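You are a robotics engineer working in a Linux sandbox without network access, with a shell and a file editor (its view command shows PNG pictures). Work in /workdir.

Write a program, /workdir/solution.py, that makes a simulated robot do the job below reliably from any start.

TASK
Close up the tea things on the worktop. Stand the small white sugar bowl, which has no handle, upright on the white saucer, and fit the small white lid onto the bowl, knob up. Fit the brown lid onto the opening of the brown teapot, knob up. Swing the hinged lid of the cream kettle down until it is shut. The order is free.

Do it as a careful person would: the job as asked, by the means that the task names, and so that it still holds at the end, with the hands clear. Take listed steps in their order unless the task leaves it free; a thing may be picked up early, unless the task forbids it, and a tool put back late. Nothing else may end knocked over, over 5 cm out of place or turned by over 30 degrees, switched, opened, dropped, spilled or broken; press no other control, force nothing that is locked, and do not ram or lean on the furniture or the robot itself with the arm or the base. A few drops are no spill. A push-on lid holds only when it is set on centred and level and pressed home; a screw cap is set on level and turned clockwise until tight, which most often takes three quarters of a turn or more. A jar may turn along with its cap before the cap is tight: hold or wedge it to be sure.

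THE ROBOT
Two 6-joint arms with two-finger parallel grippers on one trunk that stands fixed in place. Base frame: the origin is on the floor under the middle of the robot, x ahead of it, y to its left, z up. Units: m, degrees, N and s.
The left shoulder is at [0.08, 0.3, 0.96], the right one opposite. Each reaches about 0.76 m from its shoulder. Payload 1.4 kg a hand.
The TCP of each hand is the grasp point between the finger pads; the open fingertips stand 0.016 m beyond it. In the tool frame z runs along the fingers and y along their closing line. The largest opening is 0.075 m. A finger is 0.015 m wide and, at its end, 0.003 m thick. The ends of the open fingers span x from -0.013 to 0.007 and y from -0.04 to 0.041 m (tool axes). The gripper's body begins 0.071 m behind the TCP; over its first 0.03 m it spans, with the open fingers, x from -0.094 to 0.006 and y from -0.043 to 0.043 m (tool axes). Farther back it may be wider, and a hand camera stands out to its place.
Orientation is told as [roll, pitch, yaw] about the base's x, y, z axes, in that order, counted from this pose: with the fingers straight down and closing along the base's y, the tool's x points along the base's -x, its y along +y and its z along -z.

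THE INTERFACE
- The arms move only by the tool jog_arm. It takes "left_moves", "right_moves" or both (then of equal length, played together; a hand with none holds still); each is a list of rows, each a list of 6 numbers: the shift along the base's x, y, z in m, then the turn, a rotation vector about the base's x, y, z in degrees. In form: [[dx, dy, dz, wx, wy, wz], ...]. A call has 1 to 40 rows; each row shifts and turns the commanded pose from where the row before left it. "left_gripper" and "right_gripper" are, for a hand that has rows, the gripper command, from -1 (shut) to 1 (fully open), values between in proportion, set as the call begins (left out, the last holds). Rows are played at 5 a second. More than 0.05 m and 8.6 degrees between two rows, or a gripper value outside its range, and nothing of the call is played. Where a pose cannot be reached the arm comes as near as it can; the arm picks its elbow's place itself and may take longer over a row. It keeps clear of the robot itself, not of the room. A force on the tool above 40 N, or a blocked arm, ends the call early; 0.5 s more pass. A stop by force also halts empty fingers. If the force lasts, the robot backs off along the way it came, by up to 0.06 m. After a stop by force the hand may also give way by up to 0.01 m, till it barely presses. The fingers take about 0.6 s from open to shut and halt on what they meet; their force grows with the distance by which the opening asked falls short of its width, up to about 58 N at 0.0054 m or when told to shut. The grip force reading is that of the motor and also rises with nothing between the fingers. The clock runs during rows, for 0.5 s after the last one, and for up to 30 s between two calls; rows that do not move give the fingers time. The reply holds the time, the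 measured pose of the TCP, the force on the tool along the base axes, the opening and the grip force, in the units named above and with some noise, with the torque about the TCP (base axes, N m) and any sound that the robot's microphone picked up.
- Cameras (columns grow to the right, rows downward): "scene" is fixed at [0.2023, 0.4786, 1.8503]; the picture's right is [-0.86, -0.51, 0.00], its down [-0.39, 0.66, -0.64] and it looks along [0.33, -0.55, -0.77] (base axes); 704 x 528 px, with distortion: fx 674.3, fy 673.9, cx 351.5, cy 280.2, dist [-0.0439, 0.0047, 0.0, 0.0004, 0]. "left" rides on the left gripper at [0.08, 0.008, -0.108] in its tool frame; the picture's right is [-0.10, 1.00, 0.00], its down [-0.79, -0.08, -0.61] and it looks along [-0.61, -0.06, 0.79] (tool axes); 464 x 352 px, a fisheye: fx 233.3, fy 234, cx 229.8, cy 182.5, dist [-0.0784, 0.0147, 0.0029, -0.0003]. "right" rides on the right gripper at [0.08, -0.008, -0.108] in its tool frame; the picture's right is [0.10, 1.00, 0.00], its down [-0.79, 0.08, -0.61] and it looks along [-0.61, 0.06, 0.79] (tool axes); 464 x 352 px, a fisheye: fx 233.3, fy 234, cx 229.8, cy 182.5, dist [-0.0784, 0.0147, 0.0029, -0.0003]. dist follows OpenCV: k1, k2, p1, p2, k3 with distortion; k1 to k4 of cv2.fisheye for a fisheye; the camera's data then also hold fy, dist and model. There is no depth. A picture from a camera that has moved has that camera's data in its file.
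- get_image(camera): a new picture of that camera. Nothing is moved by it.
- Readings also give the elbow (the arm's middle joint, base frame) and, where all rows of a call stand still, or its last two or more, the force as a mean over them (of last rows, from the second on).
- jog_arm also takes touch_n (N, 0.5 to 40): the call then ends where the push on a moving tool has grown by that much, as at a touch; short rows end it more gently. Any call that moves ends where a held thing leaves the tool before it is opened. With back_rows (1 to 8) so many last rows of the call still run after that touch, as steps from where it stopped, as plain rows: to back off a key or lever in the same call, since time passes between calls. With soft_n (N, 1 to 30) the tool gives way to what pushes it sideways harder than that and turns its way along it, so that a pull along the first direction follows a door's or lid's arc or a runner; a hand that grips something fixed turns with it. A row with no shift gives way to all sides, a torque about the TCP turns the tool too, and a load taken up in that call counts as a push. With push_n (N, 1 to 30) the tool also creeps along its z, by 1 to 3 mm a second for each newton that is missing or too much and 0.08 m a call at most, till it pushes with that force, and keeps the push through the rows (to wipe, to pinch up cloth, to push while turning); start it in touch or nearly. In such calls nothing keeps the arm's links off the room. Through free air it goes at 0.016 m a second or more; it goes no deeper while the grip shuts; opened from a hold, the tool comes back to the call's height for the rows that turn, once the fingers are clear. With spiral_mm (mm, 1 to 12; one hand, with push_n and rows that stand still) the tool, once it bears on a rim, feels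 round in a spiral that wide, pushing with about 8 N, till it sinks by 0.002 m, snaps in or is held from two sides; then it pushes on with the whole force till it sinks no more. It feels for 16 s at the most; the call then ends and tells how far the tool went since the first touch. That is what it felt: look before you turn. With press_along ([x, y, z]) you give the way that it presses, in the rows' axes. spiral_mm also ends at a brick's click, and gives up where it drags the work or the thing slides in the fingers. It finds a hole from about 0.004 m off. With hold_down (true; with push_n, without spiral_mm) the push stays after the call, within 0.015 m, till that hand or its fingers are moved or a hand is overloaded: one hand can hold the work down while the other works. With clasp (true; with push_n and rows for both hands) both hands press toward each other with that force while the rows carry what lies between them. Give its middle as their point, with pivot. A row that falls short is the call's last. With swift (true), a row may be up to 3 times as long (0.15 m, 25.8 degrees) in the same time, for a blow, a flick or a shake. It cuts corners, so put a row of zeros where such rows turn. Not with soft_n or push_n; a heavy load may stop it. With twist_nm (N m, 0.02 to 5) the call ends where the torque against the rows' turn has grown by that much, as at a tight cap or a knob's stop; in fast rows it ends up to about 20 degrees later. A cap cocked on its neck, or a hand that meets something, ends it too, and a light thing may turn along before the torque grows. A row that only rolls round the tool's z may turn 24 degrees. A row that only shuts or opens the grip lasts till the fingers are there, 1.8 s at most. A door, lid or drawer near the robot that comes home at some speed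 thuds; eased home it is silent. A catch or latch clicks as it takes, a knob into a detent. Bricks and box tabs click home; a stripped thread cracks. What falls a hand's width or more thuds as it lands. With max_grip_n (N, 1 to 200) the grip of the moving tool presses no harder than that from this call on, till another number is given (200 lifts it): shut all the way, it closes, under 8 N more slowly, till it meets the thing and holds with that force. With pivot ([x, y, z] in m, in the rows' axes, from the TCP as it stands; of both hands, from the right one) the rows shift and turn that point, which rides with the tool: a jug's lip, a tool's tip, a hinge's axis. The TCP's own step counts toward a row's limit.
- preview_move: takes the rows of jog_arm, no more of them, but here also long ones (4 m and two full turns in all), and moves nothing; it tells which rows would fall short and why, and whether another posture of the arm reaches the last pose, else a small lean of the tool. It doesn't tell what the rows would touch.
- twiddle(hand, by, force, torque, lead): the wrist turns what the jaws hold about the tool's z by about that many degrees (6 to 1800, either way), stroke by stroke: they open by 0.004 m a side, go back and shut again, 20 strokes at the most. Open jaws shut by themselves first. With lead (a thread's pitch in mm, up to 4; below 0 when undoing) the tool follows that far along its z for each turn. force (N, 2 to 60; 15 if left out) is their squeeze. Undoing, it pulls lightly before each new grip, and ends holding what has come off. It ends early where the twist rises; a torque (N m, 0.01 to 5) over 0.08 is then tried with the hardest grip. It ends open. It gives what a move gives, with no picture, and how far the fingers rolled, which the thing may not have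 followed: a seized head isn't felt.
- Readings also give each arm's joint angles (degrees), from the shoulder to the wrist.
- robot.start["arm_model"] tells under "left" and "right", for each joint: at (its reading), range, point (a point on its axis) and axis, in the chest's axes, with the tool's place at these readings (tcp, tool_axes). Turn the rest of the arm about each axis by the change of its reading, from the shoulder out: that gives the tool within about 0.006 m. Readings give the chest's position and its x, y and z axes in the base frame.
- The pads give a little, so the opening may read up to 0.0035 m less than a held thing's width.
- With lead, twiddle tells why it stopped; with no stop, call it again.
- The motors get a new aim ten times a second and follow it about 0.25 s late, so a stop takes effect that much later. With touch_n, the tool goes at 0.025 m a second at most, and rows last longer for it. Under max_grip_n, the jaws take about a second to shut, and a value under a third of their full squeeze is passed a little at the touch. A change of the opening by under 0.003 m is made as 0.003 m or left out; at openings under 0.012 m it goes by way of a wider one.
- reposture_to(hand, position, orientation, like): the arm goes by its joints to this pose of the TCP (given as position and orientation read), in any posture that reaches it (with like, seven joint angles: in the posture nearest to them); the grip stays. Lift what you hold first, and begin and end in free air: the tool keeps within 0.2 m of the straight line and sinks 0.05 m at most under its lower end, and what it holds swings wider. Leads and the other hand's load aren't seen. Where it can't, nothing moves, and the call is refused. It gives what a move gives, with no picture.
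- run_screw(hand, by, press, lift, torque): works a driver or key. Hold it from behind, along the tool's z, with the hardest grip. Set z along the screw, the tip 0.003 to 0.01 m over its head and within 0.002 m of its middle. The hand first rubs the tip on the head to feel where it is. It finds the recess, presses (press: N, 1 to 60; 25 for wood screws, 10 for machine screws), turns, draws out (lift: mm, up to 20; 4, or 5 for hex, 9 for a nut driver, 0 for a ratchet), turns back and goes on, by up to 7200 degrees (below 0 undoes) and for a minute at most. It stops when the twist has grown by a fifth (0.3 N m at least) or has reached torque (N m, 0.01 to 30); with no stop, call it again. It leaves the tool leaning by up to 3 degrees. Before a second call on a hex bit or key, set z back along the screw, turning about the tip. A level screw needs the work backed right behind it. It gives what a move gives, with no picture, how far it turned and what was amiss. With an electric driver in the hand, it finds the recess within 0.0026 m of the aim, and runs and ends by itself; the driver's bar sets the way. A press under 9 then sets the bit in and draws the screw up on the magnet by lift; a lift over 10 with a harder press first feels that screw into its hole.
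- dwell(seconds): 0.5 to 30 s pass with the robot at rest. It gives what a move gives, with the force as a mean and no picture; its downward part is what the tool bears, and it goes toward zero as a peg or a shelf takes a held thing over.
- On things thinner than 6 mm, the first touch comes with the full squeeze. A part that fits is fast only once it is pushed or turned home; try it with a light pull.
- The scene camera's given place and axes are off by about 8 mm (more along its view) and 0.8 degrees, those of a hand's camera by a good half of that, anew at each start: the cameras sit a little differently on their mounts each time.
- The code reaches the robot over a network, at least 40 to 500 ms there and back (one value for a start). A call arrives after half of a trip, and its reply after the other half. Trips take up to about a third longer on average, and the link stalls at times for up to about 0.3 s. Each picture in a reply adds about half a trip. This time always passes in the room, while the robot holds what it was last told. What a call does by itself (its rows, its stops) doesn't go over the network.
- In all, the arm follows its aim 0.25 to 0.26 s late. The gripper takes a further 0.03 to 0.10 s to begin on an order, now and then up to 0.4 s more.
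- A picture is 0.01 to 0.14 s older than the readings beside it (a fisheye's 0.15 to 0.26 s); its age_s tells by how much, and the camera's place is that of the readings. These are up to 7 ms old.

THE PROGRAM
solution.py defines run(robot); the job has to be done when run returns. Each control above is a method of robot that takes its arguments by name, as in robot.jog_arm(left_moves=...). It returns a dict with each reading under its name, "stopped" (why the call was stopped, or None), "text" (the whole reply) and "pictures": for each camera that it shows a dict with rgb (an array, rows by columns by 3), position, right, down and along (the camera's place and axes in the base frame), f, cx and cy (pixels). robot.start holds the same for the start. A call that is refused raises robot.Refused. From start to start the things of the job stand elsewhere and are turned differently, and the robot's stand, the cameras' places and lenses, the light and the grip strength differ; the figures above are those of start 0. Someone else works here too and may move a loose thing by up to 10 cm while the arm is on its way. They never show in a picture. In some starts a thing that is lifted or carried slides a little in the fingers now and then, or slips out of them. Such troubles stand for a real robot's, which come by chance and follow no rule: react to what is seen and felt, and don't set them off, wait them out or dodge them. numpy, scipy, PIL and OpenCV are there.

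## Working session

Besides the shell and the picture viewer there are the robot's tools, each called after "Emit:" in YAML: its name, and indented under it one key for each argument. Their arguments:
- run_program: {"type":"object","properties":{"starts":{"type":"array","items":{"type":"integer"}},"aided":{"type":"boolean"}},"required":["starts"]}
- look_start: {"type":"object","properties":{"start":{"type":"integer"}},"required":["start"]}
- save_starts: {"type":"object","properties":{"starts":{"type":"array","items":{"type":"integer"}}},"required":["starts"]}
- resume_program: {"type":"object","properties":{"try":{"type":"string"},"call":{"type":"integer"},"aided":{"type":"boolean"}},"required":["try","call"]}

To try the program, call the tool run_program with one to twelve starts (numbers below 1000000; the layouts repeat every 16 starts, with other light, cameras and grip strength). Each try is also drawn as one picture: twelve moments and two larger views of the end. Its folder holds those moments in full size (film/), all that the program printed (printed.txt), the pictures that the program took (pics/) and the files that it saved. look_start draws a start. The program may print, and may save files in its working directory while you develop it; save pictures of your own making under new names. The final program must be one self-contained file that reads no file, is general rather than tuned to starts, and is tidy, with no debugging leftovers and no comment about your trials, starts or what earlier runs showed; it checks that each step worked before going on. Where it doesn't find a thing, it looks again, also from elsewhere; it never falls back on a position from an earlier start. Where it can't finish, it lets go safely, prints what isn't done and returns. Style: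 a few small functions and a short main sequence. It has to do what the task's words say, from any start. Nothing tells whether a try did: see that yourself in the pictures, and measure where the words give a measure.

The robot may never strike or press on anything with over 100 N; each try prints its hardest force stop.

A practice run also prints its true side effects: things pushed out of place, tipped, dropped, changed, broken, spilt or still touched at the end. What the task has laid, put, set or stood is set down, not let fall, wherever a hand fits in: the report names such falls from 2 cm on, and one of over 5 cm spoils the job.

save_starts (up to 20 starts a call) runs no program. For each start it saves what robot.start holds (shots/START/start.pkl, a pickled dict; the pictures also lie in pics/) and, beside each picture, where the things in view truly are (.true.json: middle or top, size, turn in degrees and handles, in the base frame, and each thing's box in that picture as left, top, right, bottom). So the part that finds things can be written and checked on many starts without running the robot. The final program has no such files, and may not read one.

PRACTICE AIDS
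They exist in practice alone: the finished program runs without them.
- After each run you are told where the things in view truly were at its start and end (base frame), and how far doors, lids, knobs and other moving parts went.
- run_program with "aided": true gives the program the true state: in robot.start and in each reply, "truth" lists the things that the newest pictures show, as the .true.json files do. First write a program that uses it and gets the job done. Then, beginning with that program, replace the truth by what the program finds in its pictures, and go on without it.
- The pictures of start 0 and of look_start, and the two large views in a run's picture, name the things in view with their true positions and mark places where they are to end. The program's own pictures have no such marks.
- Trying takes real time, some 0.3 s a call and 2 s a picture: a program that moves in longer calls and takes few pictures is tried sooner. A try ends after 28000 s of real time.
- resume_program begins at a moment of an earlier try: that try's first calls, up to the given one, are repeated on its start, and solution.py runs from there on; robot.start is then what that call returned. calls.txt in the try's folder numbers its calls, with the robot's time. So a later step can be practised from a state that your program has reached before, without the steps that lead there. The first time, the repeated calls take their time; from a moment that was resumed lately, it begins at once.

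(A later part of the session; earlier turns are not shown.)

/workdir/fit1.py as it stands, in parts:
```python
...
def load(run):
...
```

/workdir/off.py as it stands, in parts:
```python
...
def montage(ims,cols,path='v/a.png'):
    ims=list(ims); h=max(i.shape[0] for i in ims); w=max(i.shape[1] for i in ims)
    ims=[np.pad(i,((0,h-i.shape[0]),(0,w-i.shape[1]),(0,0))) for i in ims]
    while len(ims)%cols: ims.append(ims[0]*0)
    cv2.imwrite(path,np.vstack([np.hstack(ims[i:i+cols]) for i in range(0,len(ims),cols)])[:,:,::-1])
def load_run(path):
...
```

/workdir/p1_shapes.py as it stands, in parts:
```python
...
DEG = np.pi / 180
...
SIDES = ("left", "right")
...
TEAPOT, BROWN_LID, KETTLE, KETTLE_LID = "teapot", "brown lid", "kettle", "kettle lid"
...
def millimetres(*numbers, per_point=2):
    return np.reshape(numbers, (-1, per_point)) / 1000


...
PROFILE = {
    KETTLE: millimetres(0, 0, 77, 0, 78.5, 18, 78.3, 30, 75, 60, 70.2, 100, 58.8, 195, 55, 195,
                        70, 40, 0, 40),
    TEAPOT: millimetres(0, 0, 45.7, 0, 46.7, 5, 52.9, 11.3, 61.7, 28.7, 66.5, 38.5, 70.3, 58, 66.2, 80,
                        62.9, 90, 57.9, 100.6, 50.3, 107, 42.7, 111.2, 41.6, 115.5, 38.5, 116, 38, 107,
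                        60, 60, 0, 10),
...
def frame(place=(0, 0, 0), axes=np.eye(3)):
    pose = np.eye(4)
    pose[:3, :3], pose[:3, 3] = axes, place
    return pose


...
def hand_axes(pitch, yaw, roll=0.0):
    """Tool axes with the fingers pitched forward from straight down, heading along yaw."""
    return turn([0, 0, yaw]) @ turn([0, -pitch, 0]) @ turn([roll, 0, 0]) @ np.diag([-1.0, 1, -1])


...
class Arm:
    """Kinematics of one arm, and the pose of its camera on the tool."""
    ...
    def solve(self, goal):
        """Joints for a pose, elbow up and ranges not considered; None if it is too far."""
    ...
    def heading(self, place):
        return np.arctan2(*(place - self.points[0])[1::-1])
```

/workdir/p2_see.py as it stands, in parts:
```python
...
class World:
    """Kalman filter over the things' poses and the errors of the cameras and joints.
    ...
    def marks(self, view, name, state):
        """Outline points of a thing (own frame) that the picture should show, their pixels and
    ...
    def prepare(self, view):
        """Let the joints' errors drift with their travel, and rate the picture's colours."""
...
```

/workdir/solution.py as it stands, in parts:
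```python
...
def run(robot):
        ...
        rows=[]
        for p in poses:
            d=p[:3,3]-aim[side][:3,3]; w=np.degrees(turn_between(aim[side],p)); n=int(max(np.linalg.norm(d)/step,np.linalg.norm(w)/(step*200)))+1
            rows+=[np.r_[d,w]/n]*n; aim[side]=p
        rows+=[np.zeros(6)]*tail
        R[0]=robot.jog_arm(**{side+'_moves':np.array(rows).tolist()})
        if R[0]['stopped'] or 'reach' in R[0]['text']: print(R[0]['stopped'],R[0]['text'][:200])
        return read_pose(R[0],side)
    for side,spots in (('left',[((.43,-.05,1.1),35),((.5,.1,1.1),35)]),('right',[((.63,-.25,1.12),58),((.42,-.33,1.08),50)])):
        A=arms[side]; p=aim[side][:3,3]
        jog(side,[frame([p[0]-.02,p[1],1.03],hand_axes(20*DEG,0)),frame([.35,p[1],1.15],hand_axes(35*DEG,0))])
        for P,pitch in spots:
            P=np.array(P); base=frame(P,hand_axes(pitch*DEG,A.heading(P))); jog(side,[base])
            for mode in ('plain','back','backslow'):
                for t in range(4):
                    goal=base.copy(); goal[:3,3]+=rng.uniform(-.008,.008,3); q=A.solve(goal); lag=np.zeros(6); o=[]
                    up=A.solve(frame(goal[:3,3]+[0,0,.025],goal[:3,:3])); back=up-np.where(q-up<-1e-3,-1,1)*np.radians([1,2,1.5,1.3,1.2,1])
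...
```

Emit:
run_program:
  starts: [1]

```text
start 1: the program crashed; ended at 9 s after 2 calls; force stops 0; side effects: none; picture: runs/005_start1/film.png
truly, at the start (base frame, m): sugar bowl middle [0.55, 0.08, 0.942], turned 90.0 degrees; saucer middle [0.4, -0.098, 0.919], turned -28.0 degrees; sugar bowl lid middle [0.361, 0.118, 0.928], turned 98.0 degrees; teapot lid middle [0.443, -0.309, 0.93], turned 25.0 degrees; teapot middle [0.632, -0.261, 0.969], turned -71.0 degrees; kettle lid middle [0.699, 0.103, 1.166], turned to 81.8 degrees (shut 0.0, open 82.0); top pantry counter drawer middle [0.575, -0.119, 0.778], slid to 0.0 (shut 0.0, open 0.475); sponge middle [0.478, 0.19, 0.926]; mug middle [0.85, -0.182, 0.957], turned 90.0 degrees; kettle middle [0.7, 0.081, 1.008], turned 90.0 degrees; second pantry counter drawer middle [0.575, -0.119, 0.634], slid to 0.0 (shut 0.0, open 0.475)
truly, at the end (base frame, m): sugar bowl middle [0.55, 0.08, 0.942], turned 90.0 degrees; saucer middle [0.4, -0.098, 0.919], turned -28.0 degrees; sugar bowl lid middle [0.361, 0.118, 0.928], turned 98.0 degrees; teapot lid middle [0.443, -0.309, 0.93], turned 25.0 degrees; teapot middle [0.632, -0.261, 0.969], turned -71.0 degrees; kettle lid middle [0.699, 0.103, 1.166], turned to 81.8 degrees (shut 0.0, open 82.0); sponge middle [0.478, 0.19, 0.926]; kettle middle [0.7, 0.081, 1.008], turned 90.0 degrees; top pantry counter drawer middle [0.575, -0.119, 0.778], slid to 0.0 (shut 0.0, open 0.475); mug middle [0.85, -0.182, 0.957], turned 90.0 degrees; kettle switch middle [0.797, 0.105, 0.932], turned to 0.0 degrees (shut 0.0, open 14.0); second pantry counter drawer middle [0.575, -0.119, 0.634], slid to 0.0 (shut 0.0, open 0.475)
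truly, parts that move: kettle lid turns from 0 (shut) to 82 (open) degrees: 81.8 at the start, 81.8 to 81.8 on the way, 81.8 at the end; top pantry counter drawer slides from 0 (shut) to 475 (open) mm: 0 at the start, 0 to 0 on the way, 0 at the end; second pantry counter drawer slides from 0 (shut) to 475 (open) mm: 0 at the start, 0 to 0 on the way, 0 at the end; kettle switch turns from 0 (shut) to 14 (open) degrees: 0 at the start, 0 to 0 on the way, 0 at the end
None time_s: 9.4
left_position: [0.4289, -0.0266, 1.1]
left_orientation: [0.0, -35.7, -41.4]
left_contact_force: [-2.4, 1.8, -2.3]
left_ft_torque: [-0.1, 0.02, -0.02]
left_gripper_width: 0.0751
left_grippe
Traceback (most recent call last):
  File "solution.py", line 23, in run
    up=A.solve(frame(goal[:3,3]+[0,0,.025],goal[:3,:3])); back=up-np.where(q-up<-1e-3,-1,1)*np.radians([1,2,1.5,1.3,1.2,1])
                                                                           ~^~~
TypeError: unsupported operand type(s) for -: 'NoneType' and 'NoneType'
```

```bash
cd /workdir && sed -i 's/((.43,-.05,1.1),35),((.5,.1,1.1),35)/((.43,-.05,1.04),45),((.5,.1,1.05),35)/; s/((.63,-.25,1.12),58)/((.63,-.25,1.09),58)/' solution.py && python - <<'EOF'
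exec(open('/workdir/off.py').read())
st=pickle.load(open('shots/1/start.pkl','rb'))
for side,P,p in (('left',(.43,-.05,1.04),45),('left',(.5,.1,1.05),35),('right',(.63,-.25,1.09),58),('right',(.42,-.33,1.08),50)):
    A=Arm(st,side); P=np.array(P); q=A.solve(frame(P+[.008,-.008,.035],hand_axes(p*DEG,A.heading(P)))); print(None if q is None else np.degrees(q))
EOF
```

```text
[43.44 27.92 56.7  50.38 90.04  0.03]
[24.96 37.57 33.07 74.35 90.31  0.43]
[ 3.94 36.03 40.31 45.66 89.09 -0.57]
[-6.3  -9.58 94.15 45.43 88.82 -0.99]
```

Emit:
run_program:
  starts: [1]

```text
start 1: the program ran to its end; ended at 418 s after 296 calls; force stops 0; side effects: none; picture: runs/006_start1/film.png
truly, at the start (base frame, m): sugar bowl middle [0.55, 0.08, 0.942], turned 90.0 degrees; saucer middle [0.4, -0.098, 0.919], turned -28.0 degrees; sugar bowl lid middle [0.361, 0.118, 0.928], turned 98.0 degrees; teapot lid middle [0.443, -0.309, 0.93], turned 25.0 degrees; teapot middle [0.632, -0.261, 0.969], turned -71.0 degrees; kettle lid middle [0.699, 0.103, 1.166], turned to 81.8 degrees (shut 0.0, open 82.0); top pantry counter drawer middle [0.575, -0.119, 0.778], slid to 0.0 (shut 0.0, open 0.475); sponge middle [0.478, 0.19, 0.926]; mug middle [0.85, -0.182, 0.957], turned 90.0 degrees; kettle middle [0.7, 0.081, 1.008], turned 90.0 degrees; second pantry counter drawer middle [0.575, -0.119, 0.634], slid to 0.0 (shut 0.0, open 0.475)
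truly, at the end (base frame, m): sugar bowl middle [0.55, 0.08, 0.942], turned 90.0 degrees; saucer middle [0.4, -0.098, 0.919], turned -28.0 degrees; sugar bowl lid middle [0.361, 0.118, 0.928], turned 98.0 degrees; teapot lid middle [0.443, -0.309, 0.93], turned 25.0 degrees; teapot middle [0.632, -0.261, 0.969], turned -71.0 degrees; kettle lid middle [0.699, 0.103, 1.166], turned to 81.8 degrees (shut 0.0, open 82.0); sponge middle [0.478, 0.19, 0.926]
truly, parts that move: kettle lid turns from 0 (shut) to 82 (open) degrees: 81.8 at the start, 81.8 to 81.8 on the way, 81.8 at the end; top pantry counter drawer slides from 0 (shut) to 475 (open) mm: 0 at the start, 0 to 0 on the way, 0 at the end; second pantry counter drawer slides from 0 (shut) to 475 (open) mm: 0 at the start, 0 to 0 on the way, 0 at the end; kettle switch turns from 0 (shut) to 14 (open) degrees: 0 at the start, 0 to 0 on the way, 0 at the end
```

```bash
cd /workdir && python - <<'EOF'
import pickle,numpy as np
np.set_printoptions(precision=1,suppress=True,linewidth=200)
for side,P,mode,o,lag,dq in pickle.load(open('runs/006_start1/log.pkl','rb')):
    print(side[0],P[0],mode[:5].ljust(5),' | '.join(' '.join(f'{x:4.1f}' for x in r[:3]) for r in o),' lag',lag)
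EOF
```

```text
l 0.43 plain  0.3 -2.2 -5.0 |  1.3  0.6 -2.3 |  0.6  0.6  1.6 |  0.0  0.9  0.8  lag [ 0.2 -0.7  0.   0.2  0.2  0.1]
l 0.43 plain  0.2  1.9  1.4 |  0.5 -0.2 -0.3 |  1.2 -1.1  0.5 |  0.0 -0.6 -1.0  lag [ 0.2 -0.2  0.4  0.1  0.1 -0.1]
l 0.43 plain  2.5 -1.4 -3.0 |  0.8 -1.0 -3.0 | -0.5  1.1  0.7 | -0.7  0.9  0.6  lag [ 0.3 -0.6 -0.1  0.3  0.5 -0.2]
l 0.43 plain  2.9  0.4 -6.5 | -0.9  0.5 -5.0 | -0.8 -0.2  2.7 | -0.5  0.0  2.4  lag [ 0.2 -0.4 -0.5  0.2  0.2 -0.3]
l 0.43 back   1.7  0.7 -6.9 |  0.1 -0.1 -0.2 |  0.5 -0.3 -2.8 | -0.3  1.1  1.1 |  0.5 -0.7  4.1  lag [ 0.3 -0.9 -0.1 -0.1  0.   0.1]
l 0.43 back   2.3  0.9 -6.4 | -0.4  0.1 -1.8 |  0.6 -0.3  1.5 | -0.2 -0.5 -0.4 | -0.6  0.1  0.5  lag [ 0.2 -1.   0.2  0.  -0.   0.1]
l 0.43 back   1.7  0.7 -10.3 | -0.3  0.7  3.4 |  0.2 -0.3 -1.3 |  0.6  0.1  2.3 | -0.8  0.1 -0.9  lag [ 0.2 -0.6 -0.1  0.2 -0.1  0.2]
l 0.43 back   2.6  0.7 -8.1 |  0.6  0.4  1.5 | -0.7 -1.3 -2.0 | -0.5  1.5  3.3 | -0.8 -0.4 -0.9  lag [ 0.3 -0.6  0.1 -0.1  0.1  0.1]
l 0.43 backs  2.6  1.2 -7.6 | -1.4 -0.7  0.3 |  0.5 -0.2 -0.9 |  0.2  0.6  0.3 |  0.5 -0.8 -0.2  lag [ 0.3 -0.7 -0.3  0.2  0.2  0.2]
l 0.43 backs  1.6 -0.4 -7.6 |  1.0  0.8 -1.0 | -1.8 -1.4 -0.0 |  1.5  0.5  1.0 | -0.5 -0.1 -0.1  lag [ 0.2 -0.8 -0.3  0.5  0.2 -0.1]
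l 0.43 backs  1.9  0.8 -8.6 | -0.3 -0.5  0.4 |  0.4 -1.5  0.2 |  0.5  0.9  0.0 | -1.0 -0.2  0.5  lag [ 0.2 -1.2  0.5 -0.3 -0.1 -0.1]
l 0.43 backs  2.6  0.2 -7.2 | -0.3  0.1 -0.4 | -0.8  0.1  0.9 |  0.1 -0.6 -0.4 |  0.3 -0.9 -0.5  lag [ 0.1 -0.8  0.   0.  -0.1 -0.1]
l 0.5 plain  1.3 -2.5 -9.5 | -0.3  0.2 -1.1 |  0.1  0.1  1.1 | -0.0 -0.4  2.0  lag [-0.3 -0.5 -1.   1.  -0.3 -0.7]
l 0.5 plain -0.2 -2.0 -3.3 |  0.1 -0.2  2.7 |  0.3  0.5  2.5 |  0.0  0.7  0.5  lag [-0.3  0.9 -1.2  1.3 -0.6 -0.6]
l 0.5 plain -0.1  0.6 -1.2 |  0.6 -0.3  1.2 |  0.3 -0.1 -0.2 |  0.4 -0.1 -0.2  lag [ 0.   0.4 -1.   1.1 -0.3 -0.4]
l 0.5 plain  1.5 -1.6 -7.2 |  0.8 -0.2 -4.2 | -1.1  0.2 -0.5 | -0.4 -0.2  2.8  lag [-0.3 -0.7 -0.9  0.7 -0.6 -0.6]
l 0.5 back   2.1  0.1 -10.3 | -0.4 -0.2  0.7 |  0.8  0.9 -2.1 | -0.6 -0.6  0.7 | -0.4 -1.1  3.0  lag [ 0.  -1.1 -0.5  0.4 -0.3 -0.2]
l 0.5 back   1.5 -1.9 -11.6 |  0.5  0.9  3.5 | -0.7  0.9 -1.2 |  0.8 -0.1 -1.2 | -0.8 -0.9  1.6  lag [ 0.1 -1.2 -0.2  0.2 -0.1 -0.1]
l 0.5 back   2.6 -0.2 -9.8 | -0.1 -0.0 -0.8 |  0.1  0.3  0.7 | -0.1  0.4  1.1 | -0.8 -0.2  0.0  lag [ 0.2 -1.2  0.1  0.   0.   0.1]
l 0.5 back   2.6  0.8 -11.1 | -0.1 -0.8 -0.7 |  0.3  0.1 -2.0 |  0.0  0.3  1.7 | -0.1 -0.8  6.3  lag [ 0.1 -1.2 -0.6  0.7 -0.2 -0. ]
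l 0.5 backs  3.2 -0.5 -7.0 | -0.7  0.9 -0.2 |  0.8  0.5 -0.1 | -1.3 -0.9  0.9 |  0.3 -0.5 -1.0  lag [ 0.1 -1.2  0.6 -0.3  0.1 -0.1]
l 0.5 backs  2.5  0.0 -8.2 |  0.3 -0.3  0.8 | -0.1 -0.9 -0.6 | -0.6  1.0 -0.7 |  0.8 -0.3  0.6  lag [ 0.1 -0.7 -0.7  0.7  0.  -0.1]
l 0.5 backs  3.0 -1.1 -6.2 |  0.8  1.5 -2.0 | -1.0 -0.4  2.7 |  0.2  0.3 -2.2 | -0.0 -0.2 -0.5  lag [ 0.2 -1.2  0.4 -0.1 -0.  -0.2]
l 0.5 backs  1.6 -0.5 -8.2 |  0.7  0.4 -0.4 |  0.3 -1.0  1.7 |  0.4  0.9 -0.6 | -0.3 -0.7  0.3  lag [ 0.1 -1.4  0.7 -0.2  0.1 -0.1]
r 0.63 plain -0.4 -1.5  3.7 | -0.1 -0.8  0.6 | -0.1 -0.3 -0.3 | -0.0 -0.3 -0.4  lag [ 0.2  0.3  0.1 -0.1 -0.4 -0.3]
r 0.63 plain  5.1 -1.3 -3.6 | -1.6 -0.2 -3.5 | -1.5 -0.2 -1.2 | -1.0  0.1  3.9  lag [ 0.2 -0.7  0.6 -0.6  0.   0.1]
r 0.63 plain -1.4 -1.6  2.3 | -0.6 -0.8 -0.1 |  2.2  0.6  0.3 |  1.1  0.5 -1.6  lag [ 0.2 -0.2  0.4 -0.   0.4  0.2]
r 0.63 plain  1.5  0.0 -6.8 |  0.6 -0.1 -3.7 | -0.4 -0.1  0.5 | -0.4 -0.1  0.6  lag [ 0.  -0.7 -0.5  0.3 -0.   0.2]
r 0.63 back   2.6 -0.8 -10.1 | -0.0 -0.5 -2.5 | -0.2  0.1 -0.1 |  0.4 -0.1  3.9 |  0.1  0.1  1.4  lag [ 0.2 -1.5  1.2 -0.9  0.1 -0.1]
r 0.63 back   2.9 -2.8 -10.2 | -1.5  1.4 -0.4 |  0.6 -0.2 -2.9 | -0.9 -0.7  4.9 |  0.1  0.8  1.5  lag [ 0.3 -0.9  0.2 -0.4  0.4  0.2]
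r 0.63 back   2.6 -1.5 -9.9 |  0.5 -0.9 -3.0 | -0.1  1.1  2.2 | -0.7  0.5  2.7 | -1.1 -1.2  0.1  lag [ 0.1 -1.1  0.5 -0.3  0.2  0.2]
r 0.63 back   1.1 -2.1 -7.5 |  0.3 -1.0 -0.0 |  1.2  0.0 -1.6 |  0.6  0.7 -5.0 | -1.5  0.9  6.3  lag [ 0.4 -2.1  1.3 -1.3  0.4  0.3]
r 0.63 backs  1.1 -1.7 -6.7 |  1.2 -0.1 -0.2 | -0.9  0.8  0.8 | -0.8 -1.3  0.3 |  0.8  0.8 -1.3  lag [ 0.4 -1.   1.  -1.2  0.6  0.3]
r 0.63 backs  0.5 -1.7 -7.5 |  0.3  0.2  0.0 |  1.1 -0.1  0.0 | -0.6  0.5 -0.2 | -0.3  0.2 -0.3  lag [ 0.3 -1.2  1.  -1.1  0.6  0.2]
r 0.63 backs  1.6 -2.5 -7.5 | -0.1  0.4  0.9 | -0.5  0.6 -1.4 |  0.2 -0.2 -0.3 | -0.7  0.2 -0.7  lag [ 0.3 -1.3  1.2 -1.3  0.5  0.2]
r 0.63 backs  1.5 -4.1 -7.6 | -0.5  3.3  0.9 |  0.4 -1.2 -1.0 |  0.4 -0.1  0.9 |  0.4  0.4  0.2  lag [ 0.3 -1.5  1.6 -1.5  0.4  0.3]
r 0.42 plain -2.8  0.3 -0.4 |  0.2  1.2 -3.2 |  2.2 -0.3 -1.3 |  2.1 -1.3 -1.2  lag [ 0.1 -0.8 -0.3  0.3  0.2 -0.3]
r 0.42 plain  4.1 -0.4 -2.1 | -0.2  0.5  1.2 | -0.2  0.4  1.2 | -1.4 -0.4 -1.8  lag [-0.  -0.6  0.2  0.2  0.  -0.1]
r 0.42 plain -2.4  0.5 -1.5 | -0.4  0.4 -2.7 |  0.3  0.0 -2.0 |  1.6  0.2  1.5  lag [-0.3 -0.4 -0.2 -0.4 -0.2 -0.2]
r 0.42 plain  4.6 -1.0  0.3 |  0.4  0.3  0.0 |  0.3  0.3  0.0 | -2.8 -0.5 -2.1  lag [ 0.4 -0.4 -0.2  0.7  0.5  0.3]
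r 0.42 back   1.7 -1.0 -3.8 | -0.6 -0.5  2.9 |  0.0  0.3 -0.8 | -0.2 -0.0 -0.2 |  0.2  0.1 -0.3  lag [ 0.4 -0.9  0.8 -0.8  0.6  0.3]
r 0.42 back   1.0 -2.5 -4.2 |  0.6  0.1 -0.2 | -0.4  1.4  0.0 |  0.5 -1.2  1.8 | -0.7  0.2  1.3  lag [ 0.4 -0.8  0.4 -0.2  0.3  0.3]
r 0.42 back   1.7 -1.1 -2.7 | -0.4 -0.7 -1.1 |  0.9 -0.2  0.8 | -0.9  0.4  0.7 |  0.0  0.4  0.7  lag [ 0.4 -0.9  0.6 -0.5  0.6  0.5]
r 0.42 back   1.2 -1.8 -3.0 | -0.0 -0.2 -0.0 | -0.0  0.9  1.0 |  0.7 -0.0 -1.1 |  0.1  0.4  1.1  lag [ 0.2 -0.8  0.2 -0.   0.2  0.2]
r 0.42 backs  1.9 -1.5 -3.1 |  0.3  0.4  0.5 | -0.0 -0.2 -0.6 | -0.3 -0.2  0.1 |  1.1 -0.2  2.5  lag [ 0.4 -0.9  0.5 -0.4  0.5  0.5]
r 0.42 backs  1.9 -2.0 -1.7 | -0.2  0.2 -0.8 |  0.2 -0.6  0.6 |  0.6  0.0 -0.9 | -0.5  1.5  0.1  lag [ 0.7 -1.2  1.  -0.7  1.1  0.6]
r 0.42 backs  3.4 -1.1 -2.7 | -0.9  0.1 -0.3 | -0.0 -0.5  1.1 |  0.2 -0.0  0.5 | -0.5 -0.1 -1.9  lag [ 0.5 -1.1  0.9 -0.5  0.7  0.4]
r 0.42 backs  1.7 -0.5 -3.8 |  0.9 -1.1  1.2 | -1.2  1.0  0.5 |  0.9 -0.0 -0.6 |  0.6 -0.0  0.1  lag [ 0.4 -1.1  0.7 -0.4  0.9  0.3]
```

```bash
cd /workdir
cat > t14.py <<'EOF'
exec(open('off.py').read())
PROFILE[KETTLE_LID]=millimetres(0,-4, 54,-4, 56,0, 60,0, 60,3, 40,8, 0,10)
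ims=[]
for run,idx in (('003_start5',(13,14,15,16,31,32)),('003_start4',(13,14,15,16,27,28))):
  st,arms,V=load_run('runs/'+run); W=World(arms); out=pickle.load(open(f'v/st_{run}.pkl','rb'))
  for i in idx:
    W.state,W.known=out[i]; W.known=W.known|{KETTLE_LID}; W.state[W.slots[KETTLE_LID]]=[90*DEG,81.8*DEG]; W.prepare(V[i]); v=V[i]; v.clear[:]=1
    px=np.vstack([W.marks(v,n,W.state)[1] for n in (KETTLE,KETTLE_LID)]); c=W.marks(v,KETTLE_LID,W.state)[1]; h=np.ptp(c,axis=0).max()*1.0; c=(c.mean(0)*2+W.marks(v,KETTLE,W.state)[1].mean(0))/3; S=225/h
    M=np.array([[S,0,225-S*c[0]],[0,S,225-S*c[1]]]); im=cv2.warpAffine(v.picture['rgb'],M,(450,450),flags=cv2.INTER_CUBIC)
    for u in px: cv2.circle(im,tuple(np.round(M@[*u,1]).astype(int).tolist()),1,(0,255,0),-1)
    ims.append(im[::-1,::-1] if v.camera in SIDES else im)
montage(ims,4)
EOF
python t14.py
```

```text
(no output)
```

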